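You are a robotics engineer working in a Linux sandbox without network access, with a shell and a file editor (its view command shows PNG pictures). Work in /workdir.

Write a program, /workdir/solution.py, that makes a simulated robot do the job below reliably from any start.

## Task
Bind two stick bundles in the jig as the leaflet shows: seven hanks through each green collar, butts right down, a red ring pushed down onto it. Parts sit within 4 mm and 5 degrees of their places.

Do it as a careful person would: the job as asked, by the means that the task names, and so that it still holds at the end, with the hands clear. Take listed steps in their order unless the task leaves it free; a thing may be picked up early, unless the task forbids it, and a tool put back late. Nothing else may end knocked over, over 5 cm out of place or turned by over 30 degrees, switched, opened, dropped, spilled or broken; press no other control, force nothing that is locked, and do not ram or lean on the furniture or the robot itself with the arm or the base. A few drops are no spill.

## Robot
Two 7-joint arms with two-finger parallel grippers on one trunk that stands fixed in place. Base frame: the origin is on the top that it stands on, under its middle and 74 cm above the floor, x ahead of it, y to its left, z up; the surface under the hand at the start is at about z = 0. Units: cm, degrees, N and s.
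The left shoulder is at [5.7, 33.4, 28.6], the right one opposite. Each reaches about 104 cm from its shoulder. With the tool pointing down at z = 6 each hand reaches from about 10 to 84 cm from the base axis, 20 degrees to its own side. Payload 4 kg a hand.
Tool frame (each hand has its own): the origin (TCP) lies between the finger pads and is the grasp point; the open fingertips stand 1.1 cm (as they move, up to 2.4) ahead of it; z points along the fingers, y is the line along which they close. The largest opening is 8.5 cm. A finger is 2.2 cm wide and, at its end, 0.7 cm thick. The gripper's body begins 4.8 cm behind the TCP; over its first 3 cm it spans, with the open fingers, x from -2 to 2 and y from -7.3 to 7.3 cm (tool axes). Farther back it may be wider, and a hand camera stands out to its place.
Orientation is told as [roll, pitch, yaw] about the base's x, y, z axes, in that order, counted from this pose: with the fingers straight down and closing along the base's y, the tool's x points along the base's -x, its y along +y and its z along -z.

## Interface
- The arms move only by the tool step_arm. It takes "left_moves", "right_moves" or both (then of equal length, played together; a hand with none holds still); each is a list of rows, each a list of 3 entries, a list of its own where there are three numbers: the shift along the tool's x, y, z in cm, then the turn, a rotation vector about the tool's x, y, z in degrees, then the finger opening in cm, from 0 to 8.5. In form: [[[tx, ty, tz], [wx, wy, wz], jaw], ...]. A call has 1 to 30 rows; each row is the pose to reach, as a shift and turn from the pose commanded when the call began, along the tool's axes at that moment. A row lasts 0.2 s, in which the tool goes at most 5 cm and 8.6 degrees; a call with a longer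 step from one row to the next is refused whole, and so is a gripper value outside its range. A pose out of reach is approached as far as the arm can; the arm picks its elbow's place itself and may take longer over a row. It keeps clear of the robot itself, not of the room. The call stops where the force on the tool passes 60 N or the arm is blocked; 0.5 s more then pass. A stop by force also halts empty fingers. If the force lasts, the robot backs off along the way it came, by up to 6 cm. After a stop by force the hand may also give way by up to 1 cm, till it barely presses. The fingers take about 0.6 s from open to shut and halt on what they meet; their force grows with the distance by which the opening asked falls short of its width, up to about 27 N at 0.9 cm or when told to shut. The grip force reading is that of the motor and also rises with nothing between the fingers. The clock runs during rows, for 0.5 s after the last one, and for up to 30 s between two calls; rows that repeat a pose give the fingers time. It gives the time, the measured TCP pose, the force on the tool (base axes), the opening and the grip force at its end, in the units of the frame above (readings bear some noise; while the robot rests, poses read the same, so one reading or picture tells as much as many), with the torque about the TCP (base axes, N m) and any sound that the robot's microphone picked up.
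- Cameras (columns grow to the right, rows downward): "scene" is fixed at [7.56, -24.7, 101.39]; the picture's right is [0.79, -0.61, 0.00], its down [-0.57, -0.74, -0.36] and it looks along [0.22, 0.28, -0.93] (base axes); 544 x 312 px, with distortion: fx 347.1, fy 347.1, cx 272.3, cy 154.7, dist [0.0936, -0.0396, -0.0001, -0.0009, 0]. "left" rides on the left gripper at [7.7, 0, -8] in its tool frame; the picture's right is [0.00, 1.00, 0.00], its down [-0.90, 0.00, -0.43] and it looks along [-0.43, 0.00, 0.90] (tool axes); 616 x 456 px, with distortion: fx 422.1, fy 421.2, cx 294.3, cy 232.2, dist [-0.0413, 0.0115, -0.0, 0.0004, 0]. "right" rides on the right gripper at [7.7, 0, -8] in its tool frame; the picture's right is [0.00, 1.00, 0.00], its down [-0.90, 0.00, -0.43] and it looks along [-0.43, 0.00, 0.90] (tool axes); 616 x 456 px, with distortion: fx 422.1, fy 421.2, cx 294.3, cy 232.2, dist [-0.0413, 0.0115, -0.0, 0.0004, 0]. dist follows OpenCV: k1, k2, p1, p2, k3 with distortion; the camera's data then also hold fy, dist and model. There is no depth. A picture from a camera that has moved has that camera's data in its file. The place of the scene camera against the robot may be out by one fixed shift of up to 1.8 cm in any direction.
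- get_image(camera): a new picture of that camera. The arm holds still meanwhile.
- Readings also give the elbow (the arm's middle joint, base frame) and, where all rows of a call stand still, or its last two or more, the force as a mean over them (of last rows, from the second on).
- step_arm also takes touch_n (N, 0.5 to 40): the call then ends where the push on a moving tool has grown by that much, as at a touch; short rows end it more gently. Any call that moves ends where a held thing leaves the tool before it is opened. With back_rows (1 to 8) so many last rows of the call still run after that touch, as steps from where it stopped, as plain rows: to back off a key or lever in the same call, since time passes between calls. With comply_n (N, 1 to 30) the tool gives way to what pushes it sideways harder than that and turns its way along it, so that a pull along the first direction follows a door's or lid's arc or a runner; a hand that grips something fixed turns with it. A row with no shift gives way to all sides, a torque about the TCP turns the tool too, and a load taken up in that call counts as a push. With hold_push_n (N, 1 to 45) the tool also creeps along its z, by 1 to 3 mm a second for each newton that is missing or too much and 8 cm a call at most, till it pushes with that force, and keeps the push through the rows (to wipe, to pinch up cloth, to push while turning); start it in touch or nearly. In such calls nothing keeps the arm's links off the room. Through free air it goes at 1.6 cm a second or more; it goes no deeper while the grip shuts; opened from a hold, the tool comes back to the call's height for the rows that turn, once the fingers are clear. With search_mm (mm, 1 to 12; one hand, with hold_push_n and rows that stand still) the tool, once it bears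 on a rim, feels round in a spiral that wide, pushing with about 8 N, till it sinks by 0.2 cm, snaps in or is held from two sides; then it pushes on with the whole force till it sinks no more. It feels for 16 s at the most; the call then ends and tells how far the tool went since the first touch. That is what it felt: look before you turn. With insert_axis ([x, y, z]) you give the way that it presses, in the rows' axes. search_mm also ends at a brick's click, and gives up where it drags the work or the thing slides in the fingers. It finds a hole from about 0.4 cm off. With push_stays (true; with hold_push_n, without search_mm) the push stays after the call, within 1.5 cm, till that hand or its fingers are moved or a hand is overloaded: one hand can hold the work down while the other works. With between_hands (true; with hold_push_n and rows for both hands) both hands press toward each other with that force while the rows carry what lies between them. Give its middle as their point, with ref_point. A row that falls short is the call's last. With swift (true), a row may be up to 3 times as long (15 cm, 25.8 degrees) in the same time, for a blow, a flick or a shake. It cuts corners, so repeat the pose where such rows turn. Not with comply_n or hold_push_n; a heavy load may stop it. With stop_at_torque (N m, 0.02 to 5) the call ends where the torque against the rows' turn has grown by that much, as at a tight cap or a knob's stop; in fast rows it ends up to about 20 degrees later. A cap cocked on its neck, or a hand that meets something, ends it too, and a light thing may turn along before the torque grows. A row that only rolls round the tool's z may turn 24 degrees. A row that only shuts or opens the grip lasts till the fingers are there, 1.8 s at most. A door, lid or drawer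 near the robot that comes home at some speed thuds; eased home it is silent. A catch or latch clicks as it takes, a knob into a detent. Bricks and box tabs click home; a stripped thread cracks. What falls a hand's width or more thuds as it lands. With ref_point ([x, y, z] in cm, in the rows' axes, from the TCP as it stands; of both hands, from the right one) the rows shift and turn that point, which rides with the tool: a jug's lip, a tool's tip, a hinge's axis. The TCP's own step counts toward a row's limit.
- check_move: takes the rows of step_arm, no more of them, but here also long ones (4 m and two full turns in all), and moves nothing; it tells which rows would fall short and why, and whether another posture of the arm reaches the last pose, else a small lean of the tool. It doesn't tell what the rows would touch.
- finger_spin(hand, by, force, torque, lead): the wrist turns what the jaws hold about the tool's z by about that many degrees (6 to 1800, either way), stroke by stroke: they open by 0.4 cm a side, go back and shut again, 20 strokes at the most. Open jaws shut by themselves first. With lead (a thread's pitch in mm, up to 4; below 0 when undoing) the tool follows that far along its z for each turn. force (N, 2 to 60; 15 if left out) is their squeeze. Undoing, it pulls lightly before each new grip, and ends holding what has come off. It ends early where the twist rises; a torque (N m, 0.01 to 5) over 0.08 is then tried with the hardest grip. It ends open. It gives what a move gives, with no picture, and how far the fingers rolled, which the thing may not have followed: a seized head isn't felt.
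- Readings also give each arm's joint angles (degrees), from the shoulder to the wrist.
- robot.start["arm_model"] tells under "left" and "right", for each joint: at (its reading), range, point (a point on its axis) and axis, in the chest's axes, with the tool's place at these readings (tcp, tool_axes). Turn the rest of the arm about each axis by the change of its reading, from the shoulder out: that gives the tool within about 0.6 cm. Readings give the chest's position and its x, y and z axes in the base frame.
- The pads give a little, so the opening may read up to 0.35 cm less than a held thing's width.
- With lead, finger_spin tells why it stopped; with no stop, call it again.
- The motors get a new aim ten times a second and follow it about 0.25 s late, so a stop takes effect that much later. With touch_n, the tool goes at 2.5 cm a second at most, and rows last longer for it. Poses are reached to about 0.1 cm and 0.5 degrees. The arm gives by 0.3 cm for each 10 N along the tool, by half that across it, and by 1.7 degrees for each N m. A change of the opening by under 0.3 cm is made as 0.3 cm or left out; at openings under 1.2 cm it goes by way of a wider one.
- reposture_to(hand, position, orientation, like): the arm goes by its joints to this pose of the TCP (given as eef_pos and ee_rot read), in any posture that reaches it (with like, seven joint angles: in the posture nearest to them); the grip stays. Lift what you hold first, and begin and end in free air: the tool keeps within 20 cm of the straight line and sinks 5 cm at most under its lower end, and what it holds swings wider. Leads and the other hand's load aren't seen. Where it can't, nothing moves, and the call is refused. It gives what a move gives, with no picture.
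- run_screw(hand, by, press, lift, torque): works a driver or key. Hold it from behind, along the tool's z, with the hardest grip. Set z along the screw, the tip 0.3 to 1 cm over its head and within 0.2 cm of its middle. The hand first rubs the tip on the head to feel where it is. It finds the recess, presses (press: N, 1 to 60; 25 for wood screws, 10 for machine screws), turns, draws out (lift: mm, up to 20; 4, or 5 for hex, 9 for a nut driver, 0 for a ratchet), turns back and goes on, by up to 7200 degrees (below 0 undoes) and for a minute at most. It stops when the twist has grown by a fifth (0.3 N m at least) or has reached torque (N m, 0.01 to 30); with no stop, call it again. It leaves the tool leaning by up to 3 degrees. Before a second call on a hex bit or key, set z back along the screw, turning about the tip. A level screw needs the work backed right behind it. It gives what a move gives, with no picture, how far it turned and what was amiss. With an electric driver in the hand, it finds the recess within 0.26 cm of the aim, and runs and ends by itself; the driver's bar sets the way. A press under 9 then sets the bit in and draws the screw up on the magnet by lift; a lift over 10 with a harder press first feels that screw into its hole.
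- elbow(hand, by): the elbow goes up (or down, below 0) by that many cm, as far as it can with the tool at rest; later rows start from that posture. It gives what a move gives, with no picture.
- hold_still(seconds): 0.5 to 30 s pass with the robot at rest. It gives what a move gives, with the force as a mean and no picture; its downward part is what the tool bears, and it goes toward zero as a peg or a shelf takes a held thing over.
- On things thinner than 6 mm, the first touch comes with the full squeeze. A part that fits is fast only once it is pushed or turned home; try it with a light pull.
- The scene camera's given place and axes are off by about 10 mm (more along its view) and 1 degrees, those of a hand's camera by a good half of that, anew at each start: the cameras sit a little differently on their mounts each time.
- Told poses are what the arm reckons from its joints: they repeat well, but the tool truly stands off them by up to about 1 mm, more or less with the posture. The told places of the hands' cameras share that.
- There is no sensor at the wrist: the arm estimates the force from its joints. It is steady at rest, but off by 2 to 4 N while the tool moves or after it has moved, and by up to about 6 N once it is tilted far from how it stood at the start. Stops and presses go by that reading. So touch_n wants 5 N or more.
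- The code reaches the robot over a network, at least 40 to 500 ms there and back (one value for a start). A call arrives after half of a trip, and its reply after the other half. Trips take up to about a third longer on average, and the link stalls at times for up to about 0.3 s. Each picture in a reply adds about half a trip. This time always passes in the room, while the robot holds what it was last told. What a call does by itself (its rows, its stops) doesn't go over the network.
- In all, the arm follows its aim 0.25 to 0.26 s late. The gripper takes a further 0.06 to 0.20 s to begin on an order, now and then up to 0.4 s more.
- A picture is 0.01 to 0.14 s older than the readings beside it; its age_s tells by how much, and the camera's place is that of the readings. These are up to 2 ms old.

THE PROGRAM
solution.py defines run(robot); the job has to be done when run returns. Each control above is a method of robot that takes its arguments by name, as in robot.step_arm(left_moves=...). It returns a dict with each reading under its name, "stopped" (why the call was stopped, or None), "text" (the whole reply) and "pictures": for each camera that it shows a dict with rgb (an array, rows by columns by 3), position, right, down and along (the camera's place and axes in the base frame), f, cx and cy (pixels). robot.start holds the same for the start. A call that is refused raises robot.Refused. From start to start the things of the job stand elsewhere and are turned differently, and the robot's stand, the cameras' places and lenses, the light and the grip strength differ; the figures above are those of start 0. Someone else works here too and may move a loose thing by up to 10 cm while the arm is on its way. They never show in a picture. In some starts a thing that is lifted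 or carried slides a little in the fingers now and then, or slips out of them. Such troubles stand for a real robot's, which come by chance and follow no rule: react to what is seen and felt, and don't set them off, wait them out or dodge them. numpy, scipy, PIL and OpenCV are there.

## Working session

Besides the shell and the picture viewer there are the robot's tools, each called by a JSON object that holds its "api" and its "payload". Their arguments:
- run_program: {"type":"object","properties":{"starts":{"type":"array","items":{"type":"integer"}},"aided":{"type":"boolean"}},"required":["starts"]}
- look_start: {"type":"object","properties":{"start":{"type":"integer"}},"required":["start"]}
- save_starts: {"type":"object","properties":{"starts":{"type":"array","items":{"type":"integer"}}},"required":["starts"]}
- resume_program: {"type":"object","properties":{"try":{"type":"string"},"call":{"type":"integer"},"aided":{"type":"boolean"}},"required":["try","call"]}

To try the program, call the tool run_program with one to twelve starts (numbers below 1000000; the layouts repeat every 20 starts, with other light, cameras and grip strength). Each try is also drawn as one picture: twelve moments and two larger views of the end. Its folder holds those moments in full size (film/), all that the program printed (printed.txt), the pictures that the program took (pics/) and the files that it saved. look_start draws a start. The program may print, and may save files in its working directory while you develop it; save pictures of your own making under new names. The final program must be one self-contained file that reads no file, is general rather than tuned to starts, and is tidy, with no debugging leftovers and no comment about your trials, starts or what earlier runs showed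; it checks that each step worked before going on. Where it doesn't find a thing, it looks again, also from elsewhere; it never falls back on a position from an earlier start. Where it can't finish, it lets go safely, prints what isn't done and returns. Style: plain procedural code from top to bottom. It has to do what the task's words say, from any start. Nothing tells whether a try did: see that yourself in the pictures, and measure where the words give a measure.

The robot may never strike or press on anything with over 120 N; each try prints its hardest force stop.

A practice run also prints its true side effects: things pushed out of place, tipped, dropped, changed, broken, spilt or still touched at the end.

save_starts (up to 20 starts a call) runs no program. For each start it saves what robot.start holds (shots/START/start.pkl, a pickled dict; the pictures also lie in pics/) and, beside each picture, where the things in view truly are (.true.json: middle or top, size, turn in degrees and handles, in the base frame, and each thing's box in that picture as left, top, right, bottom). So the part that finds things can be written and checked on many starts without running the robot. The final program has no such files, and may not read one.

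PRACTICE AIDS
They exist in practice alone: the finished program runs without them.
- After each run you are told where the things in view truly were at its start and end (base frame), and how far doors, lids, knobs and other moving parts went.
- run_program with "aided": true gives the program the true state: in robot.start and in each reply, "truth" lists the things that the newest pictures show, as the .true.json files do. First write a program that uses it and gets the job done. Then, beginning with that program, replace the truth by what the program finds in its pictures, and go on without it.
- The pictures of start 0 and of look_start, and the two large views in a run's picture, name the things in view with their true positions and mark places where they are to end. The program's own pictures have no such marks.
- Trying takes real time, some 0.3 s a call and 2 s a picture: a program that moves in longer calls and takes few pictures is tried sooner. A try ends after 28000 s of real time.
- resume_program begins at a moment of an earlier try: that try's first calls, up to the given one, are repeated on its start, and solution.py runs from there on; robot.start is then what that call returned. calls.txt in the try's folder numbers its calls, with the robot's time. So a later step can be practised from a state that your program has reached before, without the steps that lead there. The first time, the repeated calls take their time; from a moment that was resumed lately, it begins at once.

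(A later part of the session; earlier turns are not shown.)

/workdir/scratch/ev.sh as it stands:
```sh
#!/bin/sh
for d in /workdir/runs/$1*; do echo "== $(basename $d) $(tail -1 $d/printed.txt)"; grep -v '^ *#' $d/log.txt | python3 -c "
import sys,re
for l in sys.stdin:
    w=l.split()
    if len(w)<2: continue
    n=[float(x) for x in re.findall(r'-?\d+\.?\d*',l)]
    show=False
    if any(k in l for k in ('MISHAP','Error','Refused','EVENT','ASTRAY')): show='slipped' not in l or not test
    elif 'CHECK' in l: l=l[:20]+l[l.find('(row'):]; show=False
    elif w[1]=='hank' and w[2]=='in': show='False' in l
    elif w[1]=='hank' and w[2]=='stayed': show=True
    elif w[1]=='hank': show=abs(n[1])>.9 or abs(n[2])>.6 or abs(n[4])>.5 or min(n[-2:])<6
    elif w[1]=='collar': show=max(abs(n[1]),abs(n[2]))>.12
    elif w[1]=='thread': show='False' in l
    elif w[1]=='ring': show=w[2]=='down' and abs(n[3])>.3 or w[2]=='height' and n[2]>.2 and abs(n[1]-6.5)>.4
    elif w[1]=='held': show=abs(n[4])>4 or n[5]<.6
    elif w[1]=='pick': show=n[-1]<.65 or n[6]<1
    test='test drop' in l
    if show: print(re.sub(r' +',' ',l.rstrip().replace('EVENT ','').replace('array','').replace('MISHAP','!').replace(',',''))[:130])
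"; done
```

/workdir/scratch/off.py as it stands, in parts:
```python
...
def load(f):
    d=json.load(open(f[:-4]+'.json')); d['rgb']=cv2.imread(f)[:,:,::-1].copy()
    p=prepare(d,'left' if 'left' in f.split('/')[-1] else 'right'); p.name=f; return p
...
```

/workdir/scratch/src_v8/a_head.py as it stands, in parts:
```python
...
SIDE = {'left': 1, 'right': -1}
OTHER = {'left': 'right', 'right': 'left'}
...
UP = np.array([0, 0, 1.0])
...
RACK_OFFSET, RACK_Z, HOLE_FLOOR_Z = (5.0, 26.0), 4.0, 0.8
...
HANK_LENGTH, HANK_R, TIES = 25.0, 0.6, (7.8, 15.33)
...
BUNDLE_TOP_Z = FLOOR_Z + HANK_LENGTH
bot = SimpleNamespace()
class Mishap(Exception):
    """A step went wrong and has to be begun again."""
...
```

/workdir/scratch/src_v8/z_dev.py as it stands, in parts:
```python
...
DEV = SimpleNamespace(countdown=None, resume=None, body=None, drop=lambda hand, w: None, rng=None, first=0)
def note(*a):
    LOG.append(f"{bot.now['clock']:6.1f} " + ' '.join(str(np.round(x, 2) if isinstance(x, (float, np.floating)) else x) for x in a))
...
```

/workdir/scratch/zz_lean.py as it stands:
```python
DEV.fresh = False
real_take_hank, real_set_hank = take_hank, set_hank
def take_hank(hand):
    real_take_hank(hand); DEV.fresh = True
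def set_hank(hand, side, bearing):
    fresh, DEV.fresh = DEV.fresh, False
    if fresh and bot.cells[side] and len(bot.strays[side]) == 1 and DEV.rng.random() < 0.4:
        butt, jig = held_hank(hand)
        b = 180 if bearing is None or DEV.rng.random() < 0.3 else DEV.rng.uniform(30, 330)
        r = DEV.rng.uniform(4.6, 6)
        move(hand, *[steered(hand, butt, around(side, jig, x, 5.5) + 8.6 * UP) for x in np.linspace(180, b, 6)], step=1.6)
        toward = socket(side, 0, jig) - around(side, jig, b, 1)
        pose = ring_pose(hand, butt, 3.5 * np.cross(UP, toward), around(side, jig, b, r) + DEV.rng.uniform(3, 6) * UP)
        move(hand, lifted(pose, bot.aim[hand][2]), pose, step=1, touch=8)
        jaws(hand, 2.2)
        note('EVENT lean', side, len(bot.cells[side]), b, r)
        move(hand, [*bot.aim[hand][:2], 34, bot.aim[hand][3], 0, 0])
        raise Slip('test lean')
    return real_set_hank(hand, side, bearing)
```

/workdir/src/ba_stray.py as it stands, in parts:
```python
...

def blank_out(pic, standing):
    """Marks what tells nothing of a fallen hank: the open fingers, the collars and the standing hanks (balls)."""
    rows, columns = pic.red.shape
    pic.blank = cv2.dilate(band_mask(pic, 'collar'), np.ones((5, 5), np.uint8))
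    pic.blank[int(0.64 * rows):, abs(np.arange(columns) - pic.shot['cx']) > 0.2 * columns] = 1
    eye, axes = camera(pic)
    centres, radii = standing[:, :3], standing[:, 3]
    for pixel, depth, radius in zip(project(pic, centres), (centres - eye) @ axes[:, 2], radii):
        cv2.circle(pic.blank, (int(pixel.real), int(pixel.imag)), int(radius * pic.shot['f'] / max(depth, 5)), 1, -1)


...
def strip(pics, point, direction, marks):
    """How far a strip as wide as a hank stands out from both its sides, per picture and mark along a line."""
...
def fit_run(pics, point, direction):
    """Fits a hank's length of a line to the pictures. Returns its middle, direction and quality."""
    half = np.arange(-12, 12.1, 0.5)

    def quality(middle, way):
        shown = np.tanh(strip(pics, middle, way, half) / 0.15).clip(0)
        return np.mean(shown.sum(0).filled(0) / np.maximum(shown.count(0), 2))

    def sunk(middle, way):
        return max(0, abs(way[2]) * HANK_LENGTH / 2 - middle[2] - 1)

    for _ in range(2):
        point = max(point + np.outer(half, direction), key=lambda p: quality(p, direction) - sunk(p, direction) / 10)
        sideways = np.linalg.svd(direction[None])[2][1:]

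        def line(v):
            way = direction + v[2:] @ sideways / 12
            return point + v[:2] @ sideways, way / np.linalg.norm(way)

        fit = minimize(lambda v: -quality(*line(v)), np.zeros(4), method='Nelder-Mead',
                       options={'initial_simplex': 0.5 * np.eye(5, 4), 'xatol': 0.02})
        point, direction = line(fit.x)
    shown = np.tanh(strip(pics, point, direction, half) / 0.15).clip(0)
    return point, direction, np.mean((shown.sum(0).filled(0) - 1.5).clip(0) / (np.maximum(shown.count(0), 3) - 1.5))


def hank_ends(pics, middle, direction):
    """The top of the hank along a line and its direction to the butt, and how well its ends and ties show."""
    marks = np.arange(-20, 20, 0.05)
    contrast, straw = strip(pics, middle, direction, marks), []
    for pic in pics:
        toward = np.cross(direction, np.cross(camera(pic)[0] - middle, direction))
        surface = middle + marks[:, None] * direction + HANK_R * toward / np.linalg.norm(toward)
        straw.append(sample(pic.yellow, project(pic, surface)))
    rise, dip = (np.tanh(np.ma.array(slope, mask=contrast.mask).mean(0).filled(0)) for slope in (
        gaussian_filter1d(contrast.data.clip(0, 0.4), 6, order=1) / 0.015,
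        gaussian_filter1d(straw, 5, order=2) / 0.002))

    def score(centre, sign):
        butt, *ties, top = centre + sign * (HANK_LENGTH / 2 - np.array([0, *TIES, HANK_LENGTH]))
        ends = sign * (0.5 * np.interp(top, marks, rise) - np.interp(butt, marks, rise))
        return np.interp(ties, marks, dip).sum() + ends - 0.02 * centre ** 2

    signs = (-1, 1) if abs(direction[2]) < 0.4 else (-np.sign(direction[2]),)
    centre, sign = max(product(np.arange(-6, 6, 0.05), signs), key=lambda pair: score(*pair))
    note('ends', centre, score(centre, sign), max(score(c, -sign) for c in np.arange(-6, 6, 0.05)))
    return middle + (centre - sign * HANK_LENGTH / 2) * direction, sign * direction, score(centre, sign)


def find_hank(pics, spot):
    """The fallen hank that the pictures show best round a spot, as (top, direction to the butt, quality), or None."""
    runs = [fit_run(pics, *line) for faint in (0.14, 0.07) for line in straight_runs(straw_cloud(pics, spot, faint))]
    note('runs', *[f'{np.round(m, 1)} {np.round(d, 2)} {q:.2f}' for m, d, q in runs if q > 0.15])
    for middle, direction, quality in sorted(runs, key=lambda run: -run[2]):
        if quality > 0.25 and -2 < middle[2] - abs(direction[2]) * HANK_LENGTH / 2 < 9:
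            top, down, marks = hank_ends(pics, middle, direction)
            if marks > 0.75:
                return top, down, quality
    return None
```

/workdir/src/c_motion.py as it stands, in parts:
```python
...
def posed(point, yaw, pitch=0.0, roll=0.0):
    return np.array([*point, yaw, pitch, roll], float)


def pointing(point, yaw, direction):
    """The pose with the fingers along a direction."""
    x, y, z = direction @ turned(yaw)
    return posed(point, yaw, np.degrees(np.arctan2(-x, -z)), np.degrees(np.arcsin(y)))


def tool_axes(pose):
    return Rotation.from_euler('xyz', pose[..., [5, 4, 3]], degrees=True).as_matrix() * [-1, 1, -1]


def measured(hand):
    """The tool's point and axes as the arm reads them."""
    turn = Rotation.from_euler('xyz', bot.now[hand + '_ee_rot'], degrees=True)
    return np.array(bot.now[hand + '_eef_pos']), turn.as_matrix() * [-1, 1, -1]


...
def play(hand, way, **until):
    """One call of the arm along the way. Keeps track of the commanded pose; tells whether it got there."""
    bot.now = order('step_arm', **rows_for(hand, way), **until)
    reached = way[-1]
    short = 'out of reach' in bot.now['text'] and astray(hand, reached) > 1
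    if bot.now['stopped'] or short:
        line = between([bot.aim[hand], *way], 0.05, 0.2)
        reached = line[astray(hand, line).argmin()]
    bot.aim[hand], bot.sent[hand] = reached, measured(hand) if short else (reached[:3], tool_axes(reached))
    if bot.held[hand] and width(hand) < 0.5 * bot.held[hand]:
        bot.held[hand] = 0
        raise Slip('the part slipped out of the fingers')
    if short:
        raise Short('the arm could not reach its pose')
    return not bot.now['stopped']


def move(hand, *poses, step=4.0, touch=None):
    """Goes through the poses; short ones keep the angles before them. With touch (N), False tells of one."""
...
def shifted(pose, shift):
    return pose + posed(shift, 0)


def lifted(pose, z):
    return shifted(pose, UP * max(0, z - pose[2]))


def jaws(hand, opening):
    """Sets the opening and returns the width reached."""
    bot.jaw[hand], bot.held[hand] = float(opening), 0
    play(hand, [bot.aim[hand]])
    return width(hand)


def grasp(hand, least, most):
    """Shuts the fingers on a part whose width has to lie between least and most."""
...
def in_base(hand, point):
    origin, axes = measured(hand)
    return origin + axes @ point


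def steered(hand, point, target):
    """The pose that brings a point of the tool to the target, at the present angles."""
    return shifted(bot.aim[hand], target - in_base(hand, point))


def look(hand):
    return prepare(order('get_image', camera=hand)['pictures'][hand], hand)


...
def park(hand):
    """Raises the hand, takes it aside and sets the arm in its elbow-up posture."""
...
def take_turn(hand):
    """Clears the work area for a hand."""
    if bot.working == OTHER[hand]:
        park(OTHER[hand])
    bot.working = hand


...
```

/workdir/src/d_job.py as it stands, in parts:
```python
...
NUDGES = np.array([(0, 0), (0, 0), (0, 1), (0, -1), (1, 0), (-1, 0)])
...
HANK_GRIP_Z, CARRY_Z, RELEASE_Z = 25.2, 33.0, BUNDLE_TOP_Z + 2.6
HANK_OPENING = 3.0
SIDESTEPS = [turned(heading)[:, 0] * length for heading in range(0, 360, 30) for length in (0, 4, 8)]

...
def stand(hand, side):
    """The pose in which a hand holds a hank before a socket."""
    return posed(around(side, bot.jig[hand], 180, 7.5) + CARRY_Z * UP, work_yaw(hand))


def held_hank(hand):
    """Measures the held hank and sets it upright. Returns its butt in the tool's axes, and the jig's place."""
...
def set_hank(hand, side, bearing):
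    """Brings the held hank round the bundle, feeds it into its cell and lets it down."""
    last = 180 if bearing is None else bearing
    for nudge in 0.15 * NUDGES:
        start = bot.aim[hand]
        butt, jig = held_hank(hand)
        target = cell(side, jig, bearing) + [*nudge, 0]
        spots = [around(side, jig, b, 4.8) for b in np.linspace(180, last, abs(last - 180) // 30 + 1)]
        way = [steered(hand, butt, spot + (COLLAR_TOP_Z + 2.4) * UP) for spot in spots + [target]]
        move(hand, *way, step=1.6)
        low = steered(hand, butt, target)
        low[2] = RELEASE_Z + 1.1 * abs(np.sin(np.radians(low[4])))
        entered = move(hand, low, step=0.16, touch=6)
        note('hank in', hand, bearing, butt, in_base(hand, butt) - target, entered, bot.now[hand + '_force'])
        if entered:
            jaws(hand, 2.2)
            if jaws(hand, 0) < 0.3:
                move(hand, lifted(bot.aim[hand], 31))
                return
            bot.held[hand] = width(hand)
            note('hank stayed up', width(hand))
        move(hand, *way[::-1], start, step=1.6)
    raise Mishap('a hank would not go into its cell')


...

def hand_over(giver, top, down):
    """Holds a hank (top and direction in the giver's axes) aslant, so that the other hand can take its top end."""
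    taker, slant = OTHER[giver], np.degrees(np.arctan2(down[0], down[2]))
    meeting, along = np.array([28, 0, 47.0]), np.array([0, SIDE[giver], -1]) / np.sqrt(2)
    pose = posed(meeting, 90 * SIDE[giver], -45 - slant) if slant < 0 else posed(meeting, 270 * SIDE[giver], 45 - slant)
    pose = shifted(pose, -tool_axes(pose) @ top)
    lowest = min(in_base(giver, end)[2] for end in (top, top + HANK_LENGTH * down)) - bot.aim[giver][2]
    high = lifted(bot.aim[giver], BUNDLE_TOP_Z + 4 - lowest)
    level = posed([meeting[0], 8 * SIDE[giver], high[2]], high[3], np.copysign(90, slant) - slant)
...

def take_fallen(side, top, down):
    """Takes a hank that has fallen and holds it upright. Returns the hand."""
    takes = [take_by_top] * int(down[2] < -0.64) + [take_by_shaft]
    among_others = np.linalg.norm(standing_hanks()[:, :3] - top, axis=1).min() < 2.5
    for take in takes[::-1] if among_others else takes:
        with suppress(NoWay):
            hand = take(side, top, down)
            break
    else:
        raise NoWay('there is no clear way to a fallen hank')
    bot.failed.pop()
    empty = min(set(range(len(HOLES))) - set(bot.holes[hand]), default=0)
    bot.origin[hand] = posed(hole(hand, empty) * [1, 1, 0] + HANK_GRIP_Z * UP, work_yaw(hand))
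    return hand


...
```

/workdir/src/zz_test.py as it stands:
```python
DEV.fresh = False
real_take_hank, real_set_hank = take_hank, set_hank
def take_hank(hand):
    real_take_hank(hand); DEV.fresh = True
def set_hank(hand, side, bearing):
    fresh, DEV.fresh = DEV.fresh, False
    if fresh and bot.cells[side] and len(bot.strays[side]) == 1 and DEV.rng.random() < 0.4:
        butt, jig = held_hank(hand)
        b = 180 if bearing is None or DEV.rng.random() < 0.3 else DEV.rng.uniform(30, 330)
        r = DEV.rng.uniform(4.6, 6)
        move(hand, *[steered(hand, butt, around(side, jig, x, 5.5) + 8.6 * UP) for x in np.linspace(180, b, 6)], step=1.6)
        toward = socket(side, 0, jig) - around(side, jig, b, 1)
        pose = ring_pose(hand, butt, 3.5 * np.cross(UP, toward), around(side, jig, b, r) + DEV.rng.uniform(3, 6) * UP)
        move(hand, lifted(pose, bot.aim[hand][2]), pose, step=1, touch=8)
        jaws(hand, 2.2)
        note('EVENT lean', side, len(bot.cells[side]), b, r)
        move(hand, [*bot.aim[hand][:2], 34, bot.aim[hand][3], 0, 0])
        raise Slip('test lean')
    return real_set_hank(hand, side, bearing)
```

```bash
cd /workdir && python3 - <<'E'
def sub(path,a,b):
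    s=open(path).read(); assert s.count(a)==1,(path,a,s.count(a)); open(path,'w').write(s.replace(a,b))
sub('src/ba_stray.py','''    """Fits a hank's length of a line to the pictures. Returns its middle, direction and quality."""''',
'''    """Fits a hank's length of a line to the pictures. Returns its middle, its upward direction and its quality.

    The lower third counts by itself for a steep one, whose top may be hidden among the hanks it leans on.
    """''')
sub('src/ba_stray.py','''    shown = np.tanh(strip(pics, point, direction, half) / 0.15).clip(0)
    return point, direction, np.mean((shown.sum(0).filled(0) - 1.5).clip(0) / (np.maximum(shown.count(0), 3) - 1.5))
''','''    direction = direction * np.copysign(1, direction[2])
    shown = np.tanh(strip(pics, point, direction, half) / 0.15).clip(0)
    shown = (shown.sum(0).filled(0) - 1.5).clip(0) / (np.maximum(shown.count(0), 3) - 1.5)
    return point, direction, max(shown.mean(), 0.6 * shown[:16].mean() * (direction[2] > STEEP))
''')
sub('src/ba_stray.py','''    signs = (-1, 1) if abs(direction[2]) < 0.4 else (-np.sign(direction[2]),)
''','''    signs = (-1, 1) if direction[2] < 0.4 else (-1,)
''')
sub('src/ba_stray.py','''        if quality > 0.25 and -2 < middle[2] - abs(direction[2]) * HANK_LENGTH / 2 < 9:
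            top, down, marks = hank_ends(pics, middle, direction)
            if marks > 0.75:
''','''        foot_z = middle[2] - direction[2] * HANK_LENGTH / 2
        if quality > 0.25 and -2 < foot_z < 9:
            top, down, marks = hank_ends(pics, middle, direction)
            if marks > (0.45 if direction[2] > STEEP and foot_z < 2 else 0.75):
''')
sub('src/ba_stray.py','''def blank_out(pic, standing):''','''STEEP = 0.85


def blank_out(pic, standing):''')
s=open('src/ba_stray.py').read()
s+='''

def hank_turn(pic, pivot, axis, toward_top):
    """The angle by which a hank has turned about an axis through its pivot, from the top's expected offset."""
    length = np.linalg.norm(toward_top)
    pic.blank = np.zeros_like(pic.red)

    def shown(angle):
        direction = Rotation.from_rotvec(angle * axis, degrees=True).apply(toward_top / length)
        contrast = strip([pic], pivot, direction, np.arange(3, length, 0.5)).filled(0)
        return np.tanh(contrast / 0.15).clip(0).mean() - abs(angle) / 400

    angle = max(np.arange(-35, 35.1, 0.5), key=shown)
    note('EVENT turn', angle, shown(angle), max(shown(a) for a in np.arange(-35, 35.1, 0.5) if abs(a - angle) > 6))
    return angle if shown(angle) > 0.3 else 0
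'''
open('src/ba_stray.py','w').write(s)

s=open('src/d_job.py').read()
a=s.index('def hand_over'); b=s.index('def take_fallen')
s=s[:a]+'''def offering(giver, top, down):
    """The pose that has a held hank (top and direction in the tool's axes) aslant, its top toward the other hand."""
    slant = np.degrees(np.arctan2(down[0], down[2]))
    pose = posed(MEETING, 90 * SIDE[giver], -45 - slant) if slant < 0 else posed(MEETING, 270 * SIDE[giver], 45 - slant)
    return shifted(pose, -tool_axes(pose) @ top)


def offer_hank(giver, top, down):
    """Lifts a held hank over the standing ones, carries it level to the middle and holds it out."""
    pose, slant = offering(giver, top, down), np.degrees(np.arctan2(down[0], down[2]))
    lowest = min(in_base(giver, end)[2] for end in (top, top + HANK_LENGTH * down)) - bot.aim[giver][2]
    high = lifted(bot.aim[giver], BUNDLE_TOP_Z + 4 - lowest)
    level = posed([MEETING[0], 8 * SIDE[giver], high[2]], high[3], np.copysign(90, slant) - slant)
    with suppress(Short):
        move(giver, high, step=3)
    move(giver, 0.8 * high + 0.2 * level, level, [*level[:3], pose[3]], [*level[:2], 40, *pose[3:]], pose, step=3)


def correct_offer(giver, top, down):
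    """Looks at the offered hank with the other hand's camera, and makes up for a turn between the pads."""
    pivot, axes = top + down * (down @ (1.5 * UP - top)), measured(giver)[1]
    angle = hank_turn(look(OTHER[giver]), in_base(giver, pivot), axes[:, 1], axes @ (top - pivot))
    turn = Rotation.from_euler('y', angle, degrees=True)
    move(giver, offering(giver, pivot + turn.apply(top - pivot), turn.apply(down)))


def hand_over(giver, top, down):
    """Passes a hank (top and direction in the giver's axes) to the other hand, which takes it by its top end."""
    taker, along = OTHER[giver], np.array([0, SIDE[giver], -1]) / np.sqrt(2)
    grip = pointing(MEETING + 0.3 * along, 180 * SIDE[taker], along)
    way = [posed((MEETING[0], 18 * SIDE[taker], 42), grip[3]), shifted(grip, -11 * along)]
    offer_hank(giver, top, down)
    jaws(taker, 6.5)
    move(taker, *way)
    try:
        correct_offer(giver, top, down)
        move(taker, shifted(grip, -5 * along))
        if not move(taker, grip, step=0.5, touch=12):
            raise Mishap('the fingers met the hank as it was handed over')
        grasp(taker, 0.7, 1.5)
    except Mishap:
        move(taker, *way[::-1])
        park(taker)
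        raise
    jaws(giver, 4)
    move(giver, shifted(bot.aim[giver], -9 * tool_axes(bot.aim[giver])[:, 2]))
    take_turn(taker)
    before = stand(taker, taker)
    move(taker, [*before[:2], grip[2]], lifted(before, grip[2]), before, step=3)
    return taker


'''+s[b:]
open('src/d_job.py','w').write(s)
sub('src/d_job.py','''HANK_OPENING = 3.0
''','''HANK_OPENING, MEETING = 3.0, np.array([28, 0, 47.0])
''')
sub('src/d_job.py','''    last = 180 if bearing is None else bearing
    for nudge in 0.15 * NUDGES:
        start = bot.aim[hand]
        butt, jig = held_hank(hand)
''','''    last, home = 180 if bearing is None else bearing, np.array([*bot.origin[hand][:2], HOLE_FLOOR_Z])
    for nudge in 0.15 * NUDGES:
        start = bot.aim[hand]
        butt, jig = held_hank(hand)
        bot.origin[hand] = steered(hand, butt, home)
        if abs(butt[0]) > 3:
            raise Mishap('the hank has turned too far in the fingers')
''')
sub('src/c_motion.py','''    bot.aim[hand], bot.sent[hand] = reached, measured(hand) if short else (reached[:3], tool_axes(reached))
''','''    lost = short or 'blocked' in (bot.now['stopped'] or '')
    bot.aim[hand], bot.sent[hand] = reached, measured(hand) if lost else (reached[:3], tool_axes(reached))
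''')
E
grep -ho "stopped in row [0-9]* ([a-z]* hand): .\{0,60\}" runs/06*/log.txt | sed 's/row [0-9]* ([a-z]* hand)//; s/[0-9.]\+/N/g' | sort | uniq -c
grep -h " hank \[" runs/0[56]*/log.txt | grep -v 065_start28[03] | python3 -c "
import sys,re
v=sorted(abs(float(re.findall(r'-?\d+\.?\d*',l)[1])) for l in sys.stdin); print(len(v),v[-12:])"
cat >> scratch/zz_lean.py <<'E'
real_hand_over = hand_over
def hand_over(giver, top, down):
    angle = DEV.rng.choice([0, 1]) * DEV.rng.uniform(-18, 18)
    pivot = top + down * (down @ (1.5 * UP - top)); turn = Rotation.from_euler('y', -angle, degrees=True)
    note('EVENT injected', angle, np.linalg.norm(top - pivot))
    return real_hand_over(giver, pivot + turn.apply(top - pivot), turn.apply(down))
E
cp scratch/zz_lean.py src/zz_test.py && ./build.sh
```

```text
      2 stopped in : the arm was blocked (hand on something outside); the command
    123 stopped in : the force on the tool changed by as much as was asked; the c
      9 stopped in : the held thing left the tool; the commanded pose is now the 
721 [1.28, 1.29, 1.94, 2.37, 2.47, 2.67, 2.85, 3.19, 3.44, 4.15, 4.71, 4.84]
```

{"api": "run_program", "payload": {"starts": [280,284,285,286], "aided": true}}

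```text
start 280: the program ran to its end; ended at 1411 s after 630 calls; force stops 0; side effects: none; picture: runs/066_start280/film.png
truly, at the start (base frame, cm): palm stick hank middle [37.6, 24.5, 13.3], turned -90.0 degrees; palm stick hank middle [37.6, 19.5, 13.3], turned -90.0 degrees; palm stick hank middle [37.6, 14.5, 13.3], turned -90.0 degrees; palm stick hank middle [37.6, 9.5, 13.3], turned -90.0 degrees; palm stick hank middle [32.6, 22.0, 13.3], turned -90.0 degrees; palm stick hank middle [32.6, 17.0, 13.3], turned -90.0 degrees; palm stick hank middle [32.6, 12.0, 13.3], turned -90.0 degrees; green raffia collar middle [12.1, -1.6, 1.4], turned 6.0 degrees; red raffia ring middle [22.7, 25.0, 0.8], turned -13.0 degrees; palm stick hank middle [37.6, -27.5, 13.3], turned -90.0 degrees; palm stick hank middle [37.6, -32.5, 13.3], turned -90.0 degrees; palm stick hank middle [37.6, -37.5, 13.3], turned -90.0 degrees; palm stick hank middle [37.6, -42.5, 13.3], turned -90.0 degrees; palm stick hank middle [32.6, -30.0, 13.3], turned -90.0 degrees; palm stick hank middle [32.6, -35.0, 13.3], turned -90.0 degrees; palm stick hank middle [32.6, -40.0, 13.3], turned -90.0 degrees
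truly, at the end (base frame, cm): palm stick hank middle [44.5, -4.5, 0.6], turned -32.0 degrees; palm stick hank middle [29.5, -0.6, 13.7], turned 150.0 degrees; palm stick hank middle [30.7, -1.3, 13.7], turned -90.0 degrees; palm stick hank middle [29.6, -2.0, 13.7], turned -90.0 degrees; palm stick hank middle [28.4, -2.7, 13.7], turned -90.0 degrees; palm stick hank middle [29.5, -3.4, 13.7], turned -89.0 degrees; palm stick hank middle [30.7, -2.7, 13.7], turned -90.0 degrees; green raffia collar middle [29.6, -2.0, 4.8], turned -40.0 degrees; red raffia ring middle [22.7, 25.0, 0.8], turned -13.0 degrees; palm stick hank middle [29.5, -16.0, 13.7], turned -90.0 degrees; palm stick hank middle [30.7, -16.6, 13.7], turned -91.0 degrees; palm stick hank middle [29.6, -17.4, 13.7], turned -90.0 degrees; palm stick hank middle [28.3, -16.7, 13.7], turned -90.0 degrees; palm stick hank middle [30.7, -15.3, 13.7], turned -90.0 degrees; palm stick hank middle [29.4, -14.7, 13.7], turned -90.0 degrees; palm stick hank middle [28.3, -15.3, 13.7], turned -90.0 degrees
Stopped: a fallen hank could not be reached.
Not done on the left: 0 collar, 1 hanks, 1 ring.
Not done on the right: 0 collar, 0 hanks, 1 ring.

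start 284: the program ran to its end; ended at 1350 s after 649 calls; force stops 0; side effects: none; picture: runs/066_start284/film.png
truly, at the start (base frame, cm): palm stick hank middle [42.6, 29.5, 13.3], turned -90.0 degrees; palm stick hank middle [42.6, 24.5, 13.3], turned -90.0 degrees; palm stick hank middle [42.6, 19.5, 13.3], turned -90.0 degrees; palm stick hank middle [42.6, 14.5, 13.3], turned -90.0 degrees; palm stick hank middle [37.6, 27.0, 13.3], turned -90.0 degrees; palm stick hank middle [37.6, 22.0, 13.3], turned -90.0 degrees; palm stick hank middle [37.6, 17.0, 13.3], turned -90.0 degrees; green raffia collar middle [11.6, 4.2, 1.4], turned 63.0 degrees; red raffia ring middle [29.2, 21.1, 0.8], turned -65.0 degrees; palm stick hank middle [42.6, -22.5, 13.3], turned -90.0 degrees; palm stick hank middle [42.6, -27.5, 13.3], turned -90.0 degrees; palm stick hank middle [42.6, -32.5, 13.3], turned -90.0 degrees; palm stick hank middle [42.6, -37.5, 13.3], turned -90.0 degrees; palm stick hank middle [37.6, -25.0, 13.3], turned -90.0 degrees; palm stick hank middle [37.6, -30.0, 13.3], turned -90.0 degrees; palm stick hank middle [37.6, -35.0, 13.3], turned -90.0 degrees
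truly, at the end (base frame, cm): palm stick hank middle [33.2, 3.8, 13.7], turned -89.0 degrees; palm stick hank middle [34.5, 4.4, 13.7], turned -90.0 degrees; palm stick hank middle [35.7, 3.7, 13.7], turned -89.0 degrees; palm stick hank middle [34.5, 3.0, 13.7], turned -90.0 degrees; palm stick hank middle [33.1, 2.4, 13.7], turned -89.0 degrees; palm stick hank middle [34.5, 1.5, 13.7], turned -90.0 degrees; palm stick hank middle [35.8, 2.3, 13.7], turned -90.0 degrees; green raffia collar middle [34.5, 3.0, 4.8], turned -30.0 degrees; red raffia ring middle [34.5, 3.0, 7.0], turned -140.0 degrees; palm stick hank middle [34.5, -11.0, 13.7], turned -90.0 degrees; palm stick hank middle [35.6, -11.6, 13.7], turned -89.0 degrees; palm stick hank middle [34.5, -12.5, 13.7], turned -89.0 degrees; palm stick hank middle [33.3, -11.7, 13.7], turned -90.0 degrees; palm stick hank middle [35.7, -10.3, 13.7], turned -90.0 degrees; palm stick hank middle [34.5, -9.6, 13.7], turned -87.0 degrees; palm stick hank middle [33.4, -10.3, 13.7], turned 119.0 degrees
Both bundles are bound.

start 285: the program ran to its end; ended at 1404 s after 607 calls; force stops 0; side effects: none; picture: runs/066_start285/film.png
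truly, at the start (base frame, cm): palm stick hank middle [37.6, 34.5, 13.3], turned -90.0 degrees; palm stick hank middle [37.6, 29.5, 13.3], turned -90.0 degrees; palm stick hank middle [37.6, 24.5, 13.3], turned -90.0 degrees; palm stick hank middle [37.6, 19.5, 13.3], turned -90.0 degrees; palm stick hank middle [32.6, 32.0, 13.3], turned -90.0 degrees; palm stick hank middle [32.6, 27.0, 13.3], turned -90.0 degrees; palm stick hank middle [32.6, 22.0, 13.3], turned -90.0 degrees; green raffia collar middle [17.8, 16.8, 1.4], turned -32.0 degrees; red raffia ring middle [18.1, 27.1, 0.8], turned -165.0 degrees; palm stick hank middle [37.6, -17.5, 13.3], turned -90.0 degrees; palm stick hank middle [37.6, -22.5, 13.3], turned -90.0 degrees; palm stick hank middle [37.6, -27.5, 13.3], turned -90.0 degrees; palm stick hank middle [37.6, -32.5, 13.3], turned -90.0 degrees; palm stick hank middle [32.6, -20.0, 13.3], turned -90.0 degrees; palm stick hank middle [32.6, -25.0, 13.3], turned -90.0 degrees; palm stick hank middle [32.6, -30.0, 13.3], turned -90.0 degrees
truly, at the end (base frame, cm): palm stick hank middle [37.6, 34.5, 13.3], turned -90.0 degrees; palm stick hank middle [37.6, 29.5, 13.3], turned -90.0 degrees; palm stick hank middle [37.6, 24.5, 13.3], turned -90.0 degrees; palm stick hank middle [29.5, 8.0, 13.7], turned -90.0 degrees; palm stick hank middle [32.6, 32.0, 13.3], turned -90.0 degrees; palm stick hank middle [32.6, 27.0, 13.3], turned -90.0 degrees; palm stick hank middle [32.6, 22.0, 13.3], turned -90.0 degrees; green raffia collar middle [29.5, 7.9, 4.8], turned -31.0 degrees; red raffia ring middle [18.1, 27.1, 0.8], turned -165.0 degrees; palm stick hank middle [30.7, -5.3, 13.7], turned -90.0 degrees; palm stick hank middle [30.7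, -6.6, 13.7], turned -90.0 degrees; palm stick hank middle [29.6, -7.3, 13.7], turned -90.0 degrees; palm stick hank middle [34.3, -13.8, 0.6], turned 97.0 degrees; palm stick hank middle [29.5, -6.0, 13.7], turned -90.0 degrees; palm stick hank middle [29.6, -4.6, 13.7], turned -90.0 degrees; palm stick hank middle [28.4, -5.3, 13.7], turned -90.0 degrees
Stopped: a fallen hank could not be reached.
Not done on the left: 0 collar, 6 hanks, 1 ring.
Not done on the right: 0 collar, 1 hanks, 1 ring.

start 286: the program ran to its end; ended at 1837 s after 886 calls; force stops 0; side effects: none; picture: runs/066_start286/film.png
truly, at the start (base frame, cm): palm stick hank middle [32.6, 34.5, 13.3], turned -90.0 degrees; palm stick hank middle [32.6, 29.5, 13.3], turned -90.0 degrees; palm stick hank middle [32.6, 24.5, 13.3], turned -90.0 degrees; palm stick hank middle [32.6, 19.5, 13.3], turned -90.0 degrees; palm stick hank middle [27.6, 32.0, 13.3], turned -90.0 degrees; palm stick hank middle [27.6, 27.0, 13.3], turned -90.0 degrees; palm stick hank middle [27.6, 22.0, 13.3], turned -90.0 degrees; green raffia collar middle [17.4, 18.7, 1.4], turned 165.0 degrees; red raffia ring middle [6.2, 17.5, 0.8], turned -172.0 degrees; palm stick hank middle [32.6, -17.5, 13.3], turned -90.0 degrees; palm stick hank middle [32.6, -22.5, 13.3], turned -90.0 degrees; palm stick hank middle [32.6, -27.5, 13.3], turned -90.0 degrees; palm stick hank middle [32.6, -32.5, 13.3], turned -90.0 degrees; palm stick hank middle [27.6, -20.0, 13.3], turned -90.0 degrees; palm stick hank middle [27.6, -25.0, 13.3], turned -90.0 degrees; palm stick hank middle [27.6, -30.0, 13.3], turned -90.0 degrees
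truly, at the end (base frame, cm): palm stick hank middle [23.4, 8.7, 13.7], turned 60.0 degrees; palm stick hank middle [24.5, 9.4, 13.7], turned -91.0 degrees; palm stick hank middle [25.6, 8.7, 13.7], turned 29.0 degrees; palm stick hank middle [24.5, 8.0, 13.7], turned -91.0 degrees; palm stick hank middle [23.3, 7.3, 13.7], turned -89.0 degrees; palm stick hank middle [24.5, 6.7, 13.7], turned -91.0 degrees; palm stick hank middle [25.8, 7.3, 13.7], turned 120.0 degrees; green raffia collar middle [24.5, 8.0, 4.8], turned 165.0 degrees; red raffia ring middle [24.5, 8.0, 7.0], turned -83.0 degrees; palm stick hank middle [24.5, -6.0, 13.7], turned -91.0 degrees; palm stick hank middle [25.8, -6.6, 13.7], turned 54.0 degrees; palm stick hank middle [24.5, -7.4, 13.7], turned -90.0 degrees; palm stick hank middle [23.2, -6.7, 13.7], turned -90.0 degrees; palm stick hank middle [25.7, -5.3, 13.7], turned -89.0 degrees; palm stick hank middle [24.5, -4.6, 13.7], turned -129.0 degrees; palm stick hank middle [23.4, -5.3, 13.7], turned -90.0 degrees
Both bundles are bound.
```

```bash
cd /workdir && sh scratch/ev.sh 066 | grep -v "test lean" | cut -c1-110 | awk '{k=$2" "$3" "$4" "$5" "$6; if(k!=p && k!=q) print; q=p; p=k}' | head -90; python3 - <<'E'
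import cv2,glob,numpy as np
ims=[]
for r in ('066_start280','066_start285'):
    fs=sorted(glob.glob(f'runs/{r}/pics/*t.png'),key=lambda f:int(f.split('/')[-1].split('_')[0]))
    ims.append(np.hstack([cv2.imread(fs[-5]),cv2.imread(fs[-4])]))
cv2.imwrite('scratch/a.png',np.vstack(ims))
E
```

```text
== 066_start280 Not done on the right: 0 collar, 0 hanks, 1 ring.
 296.5 lean right 1 180 5.28
 376.4 found (([ 29.3 -15.54 24.87]) ([-0.19 -0.03 -0.98]))
 394.7 injected -5.99 17.51
 418.2 turn -5.5 0.82 0.16
 802.8 lean left 4 185.53 5.71
 860.2 found (([41.03 6.36 0.29]) ([-1. 0.03 0.01]))
 875.1 injected 4.45 20.03
 895.6 turn 2.5 0.81 0.22
 924.6 hank [0.11 0.78 0.06 0.02] [-0.09 0.01 -0. ] [42.44 23.91 20.21]
1010.0 lean left 6 84.02 5.72
1062.9 found (([51.21 5.79 0.74]) ([-0.53 -0.85 0. ]))
1062.9 ! add_hank left a fallen hank could not be reached
1114.2 found (([51.19 5.85 0.86]) ([-0.53 -0.85 0. ]))
1174.9 found (([51.16 5.81 0.96]) ([-0.53 -0.85 -0. ]))
1233.7 found (([51.18 5.82 0.95]) ([-0.53 -0.85 -0.01]))
1293.0 found (([51.18 5.83 0.95]) ([-0.53 -0.85 -0. ]))
1354.2 found (([51.18 5.83 0.92]) ([-0.53 -0.85 -0. ]))
1405.8 found (([51.19 5.83 0.86]) ([-0.53 -0.85 -0. ]))
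== 066_start284 Both bundles are bound.
 338.5 lean right 4 180 5.51
 413.6 found (([ 34.17 -10.84 24.68]) ([-0.19 -0. -0.98]))
 430.6 injected -12.86 17.51
 452.6 turn -15.0 0.89 0.09
 526.3 lean right 5 84.42 5.59
 601.4 found (([34.63 -9.19 26.2 ]) ([ 0.01 0.13 -0.99]))
 619.0 ! add_hank right the fingers did not close on the part
 672.0 found (([21.98 -2.28 2.06]) ([ 0.99 -0.17 0. ]))
 686.8 injected 0.0 20.01
 702.5 turn 0.5 0.87 0.05
 842.3 hank [-0.13 0.63 -0.18 0. ] [-0.1 0.01 -0.01] [41.57 18.69 28.6 ]
 986.4 hank [-0.28 0.86 -0.16 0.1 ] [-0.04 0. -0. ] [48.1 20.6 31.35]
== 066_start285 Not done on the right: 0 collar, 1 hanks, 1 ring.
 261.9 ! add_hank right the part slipped out of the fingers
 340.5 found (([ 37.59 -17.17 25.73]) ([-0.02 -0.02 -1. ]))
 432.7 found (([ 38.34 -16.77 25.76]) ([-0.06 -0.03 -1. ]))
 508.4 found (([14.29 -1.56 1.06]) ([ 0.84 -0.54 0.05]))
 525.5 injected 14.93 9.96
 527.6 ! add_hank right the part slipped out of the fingers
 584.7 found (([11.01 0.56 0.32]) ([ 0.78 -0.62 0.09]))
 666.7 found (([11.02 0.58 0.45]) ([ 0.78 -0.63 0.08]))
 684.1 injected 8.75 9.95
 701.7 turn 8.5 0.81 0.12
 936.7 lean right 6 39.49 5.15
 991.9 found (([ 21.98 -15.34 0.77]) ([ 0.99 0.12 -0.02]))
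1003.9 ! add_hank right the fingers met something beside a fallen hank
1062.8 found (([ 22.07 -15.36 0.67]) ([ 0.99 0.12 -0. ]))
1062.8 ! add_hank right a fallen hank could not be reached
1120.7 found (([ 22.05 -15.38 0.62]) ([ 0.99 0.12 -0.01]))
1132.5 ! add_hank right the fingers met something beside a fallen hank
1198.0 found (([ 22.07 -15.36 0.64]) ([ 0.99 0.12 -0.01]))
1198.0 ! add_hank right a fallen hank could not be reached
1254.1 found (([ 22.06 -15.36 0.69]) ([ 0.99 0.12 -0.01]))
1266.2 ! add_hank right the fingers met something beside a fallen hank
1324.5 found (([ 22.04 -15.37 0.62]) ([ 0.99 0.12 -0.01]))
1398.8 found (([ 22.08 -15.37 0.7 ]) ([ 0.99 0.12 -0.01]))
1398.8 ! add_hank right a fallen hank could not be reached
== 066_start286 Both bundles are bound.
 268.3 lean right 2 70.96 4.7
 341.4 found (([24.66 -5.33 26.28]) ([ 0.06 0.15 -0.99]))
 358.9 injected -9.78 19.85
 372.3 turn -8.0 0.63 0.11
 443.1 lean right 3 272.12 5.05
 490.1 found (([5.22 4.24 0.81]) ([ 0.01 -1. -0.01]))
 505.4 injected 17.07 17.47
 522.7 turn 0.0 0.11 0.06
 541.1 ! add_hank right the fingers did not close on the part
 619.3 found (([-7.92 -6.21 0.39]) ([ 0.92 -0.39 0.02]))
 634.9 injected -7.95 15.03
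 650.5 turn -8.5 0.68 0.1
 821.2 lean left 1 300.35 4.74
 865.6 found (([20.12 -4.32 3.33]) ([ 0.76 0.65 -0.11]))
 879.0 injected -0.0 15.01
 894.2 turn 1.5 0.74 0.28
 960.4 lean left 2 244.07 5.89
1006.2 found (([27.78 -3.3 2.49]) ([-0.89 0.46 -0.07]))
1021.0 injected 16.72 12.5
1040.3 turn 15.5 0.74 0.26
1176.2 lean left 5 180 5.73
1246.2 found (([25.54 7.88 25.04]) ([-0.25 0.01 -0.97]))
1262.2 injected -0.0 19.98
1283.6 turn -0.5 0.54 0.2
1312.8 hank [0.06 1.21 0. 0. ] [ 0. -0. 0.] [28.64 24.07 30.78]
1354.6 lean left 6 277.4 5.78
1411.5 found (([ 4.87 -1.66 0.69]) ([ 0.23 0.97 -0. ]))
1427.2 injected 0.65 12.5
1443.4 turn 15.0 0.88 0.3
1588.2 pick ring [29.65 20.94 4.8 ] [0. 0. 1.] [-0.07 -0.03 0. ] 0.58
1780.5 held ring [-0.72 0.02 1.47] 4.34 0.94
```

View /workdir/scratch/a.png

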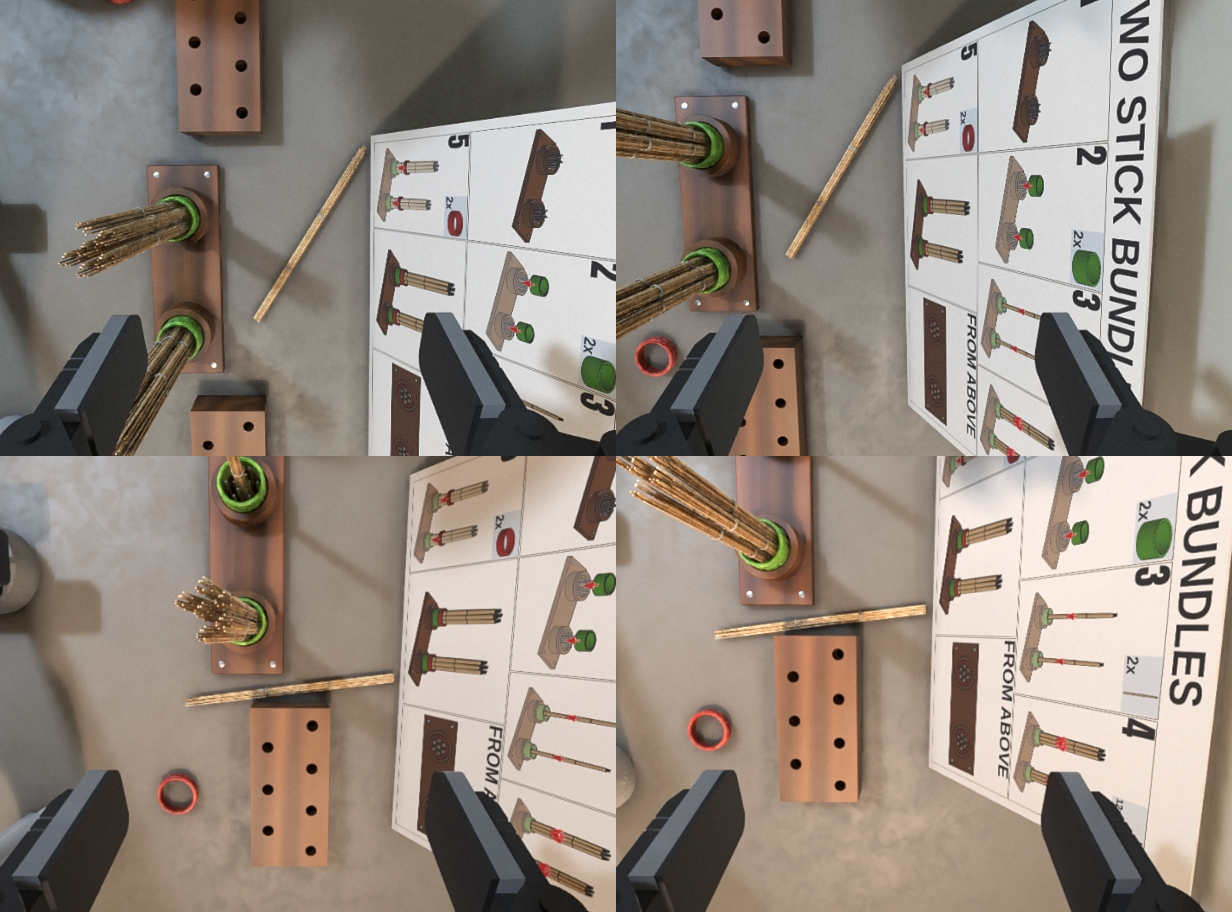

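```bash
cd /workdir && python3 - <<'E'
import json,glob
names=set()
for f in glob.glob('shots/*/**/*.true.json',recursive=True):
    j=json.load(open(f)); j=j if isinstance(j,list) else j.get('things',j)
    for t in j: names.add(t['name'])
print(names)
E
sed -n '/^def calibrate/,/^def find_rack/p' src/b_vision.py; grep -n "before_leaflet\|room" src/*.py | cut -c1-140
```

```text
{'green raffia collar', 'red raffia ring', 'palm stick hank'}
def calibrate(hand, pics, place):
    """Fits the hand camera's mount and the jig's place to several views. Returns the place, or None."""
    def rim_errors(v, rims):
        bot.mount[hand] = v[3:]
        errors = np.array([project(pic, at(v, 0, y, RIM_Z)) - pixel for pic, y, pixel in rims])
        return np.concatenate([errors.real, errors.imag, v[3:]])

    def edge_errors(v, edges):
        bot.mount[hand] = v[3:]
        return np.concatenate([misfit(pic, placed(JIG, v), e) for pic, e in zip(pics, edges)] + [v[3:]])

    v = np.r_[place, np.zeros(6)]
    for reach, step, lowest in ((3, 0.1, 30), (0.4, 0.04, 0)):
        bot.mount[hand], rims = v[3:], []
        for pic, y in product(pics, (-SOCKET_Y, SOCKET_Y)):
            centre = at(v, 0, y, RIM_Z)
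            shifts, score = match(pic, placed(RIM[::2], (*centre[:2], 0)), (reach, reach), step)
            if score.max() > 0.4 and pic.origin[2] > lowest:
                rims.append((pic, y, project(pic, centre + shifts[score == score.max()][0])))
        if len(rims) < 6:
            return None
        v = least_squares(rim_errors, v, args=(rims,), loss='soft_l1').x
    for reach in (3, 2, 2):
        bot.mount[hand] = v[3:]
        edges = [edges_near(pic, placed(JIG, v), reach) for pic in pics]
        v = least_squares(edge_errors, v, args=(edges,), loss='soft_l1', f_scale=0.3).x
    errors = edge_errors(v, edges)
    note('calibrate', hand, len(rims), v, len(errors), np.median(abs(errors)))
    return v[:3] if np.median(abs(errors)) < 0.65 else None


def refine(pic, outline, place):
    """A place shifted so that the outline lies on the picture's edges, or None where it doesn't."""
    shift = np.zeros(2)
    for reach in (4, 2):
        edges = edges_near(pic, placed(outline, place + [*shift, 0]), reach * max(1, 30 / pic.origin[2]))
        if edges[2].sum() < 30:
            return None
        fit = least_squares(lambda v: misfit(pic, placed(outline, place + [*v, 0]), edges), shift,
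                            loss='cauchy', f_scale=0.5)
        shift = fit.x
    note('refine', shift, len(fit.fun), np.mean(abs(fit.fun) < 1))
    return place + [*shift, 0] if np.mean(abs(fit.fun) < 1) > 0.4 else None


def find_rack(pic, near):
src/c_motion.py:227:def before_leaflet(hand, points):
src/c_motion.py:233:def margins(hand, poses, shape, things, room):
src/c_motion.py:236:    The leaflet is known to stand farther back by room.
src/c_motion.py:257:    leaflet = np.maximum(before_leaflet(hand, balls) + room, balls[:, 2] - 28)
src/c_motion.py:272:    room = max(0, bare - 0.8 - before_leaflet(hand, spot))
src/c_motion.py:274:        gaps = margins(hand, between([bot.aim[hand], *way], 3, 12), shape, things, room)
src/d_job.py:215:    """Lays the held band on a free spot before the jig, as near to the pitch that levels it as there is room for.
```

```bash
cd /workdir && ls && ls src scratch | head -120 && wc -l src/*.py
```

```text
build.sh
pics
runs
scratch
shots
solution.py
src
start0
scratch:
a.png
b.png
base.py
body.txt
cal.pkl
cases.pkl
cases.py
cases2.pkl
cases2.py
chain.py
collect1.py
cover.py
drops.py
ends.py
ev.sh
ev014.pkl
exp1.py
fin.py
final.py
final_v1.py
final_v2.py
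final_v3.py
geo1.py
geo2.py
geo3.py
geo4.py
geo5.py
hank1.py
keep.py
lg.sh
lp.py
m_left_0.png
m_left_12.png
m_left_18.png
m_left_6.png
m_right_0.png
m_right_12.png
m_right_18.png
m_right_6.png
m_scene_0.png
m_scene_18.png
m_scene_9.png
map.py
mkcases.py
mont.py
off.py
r0.txt
r1.txt
r246.py
resume.py
runs.pkl
runs2.py
runs2_0.pkl
runs2_1.pkl
s0.png
src_v1
src_v2
src_v3
src_v4
src_v5
src_v6
src_v7
src_v8
sub.py
t.py
t1.py
t10.py
t11.py
t12.py
t13.py
t2.py
t3.py
t4.py
t5.py
t6.py
t7.py
t8.py
t9.py
thr.py
tilt.py
v.py
vis.py
zz_drop_all.py
zz_drop_bands.py
zz_drop_hanks.py
zz_lean.py

src:
a_head.py
b_vision.py
ba_stray.py
c_motion.py
d_job.py
z_dev.py
zz_test.py
   53 src/a_head.py
  369 src/b_vision.py
  154 src/ba_stray.py
  290 src/c_motion.py
  791 src/d_job.py
   62 src/z_dev.py
   25 src/zz_test.py
 1744 total
```

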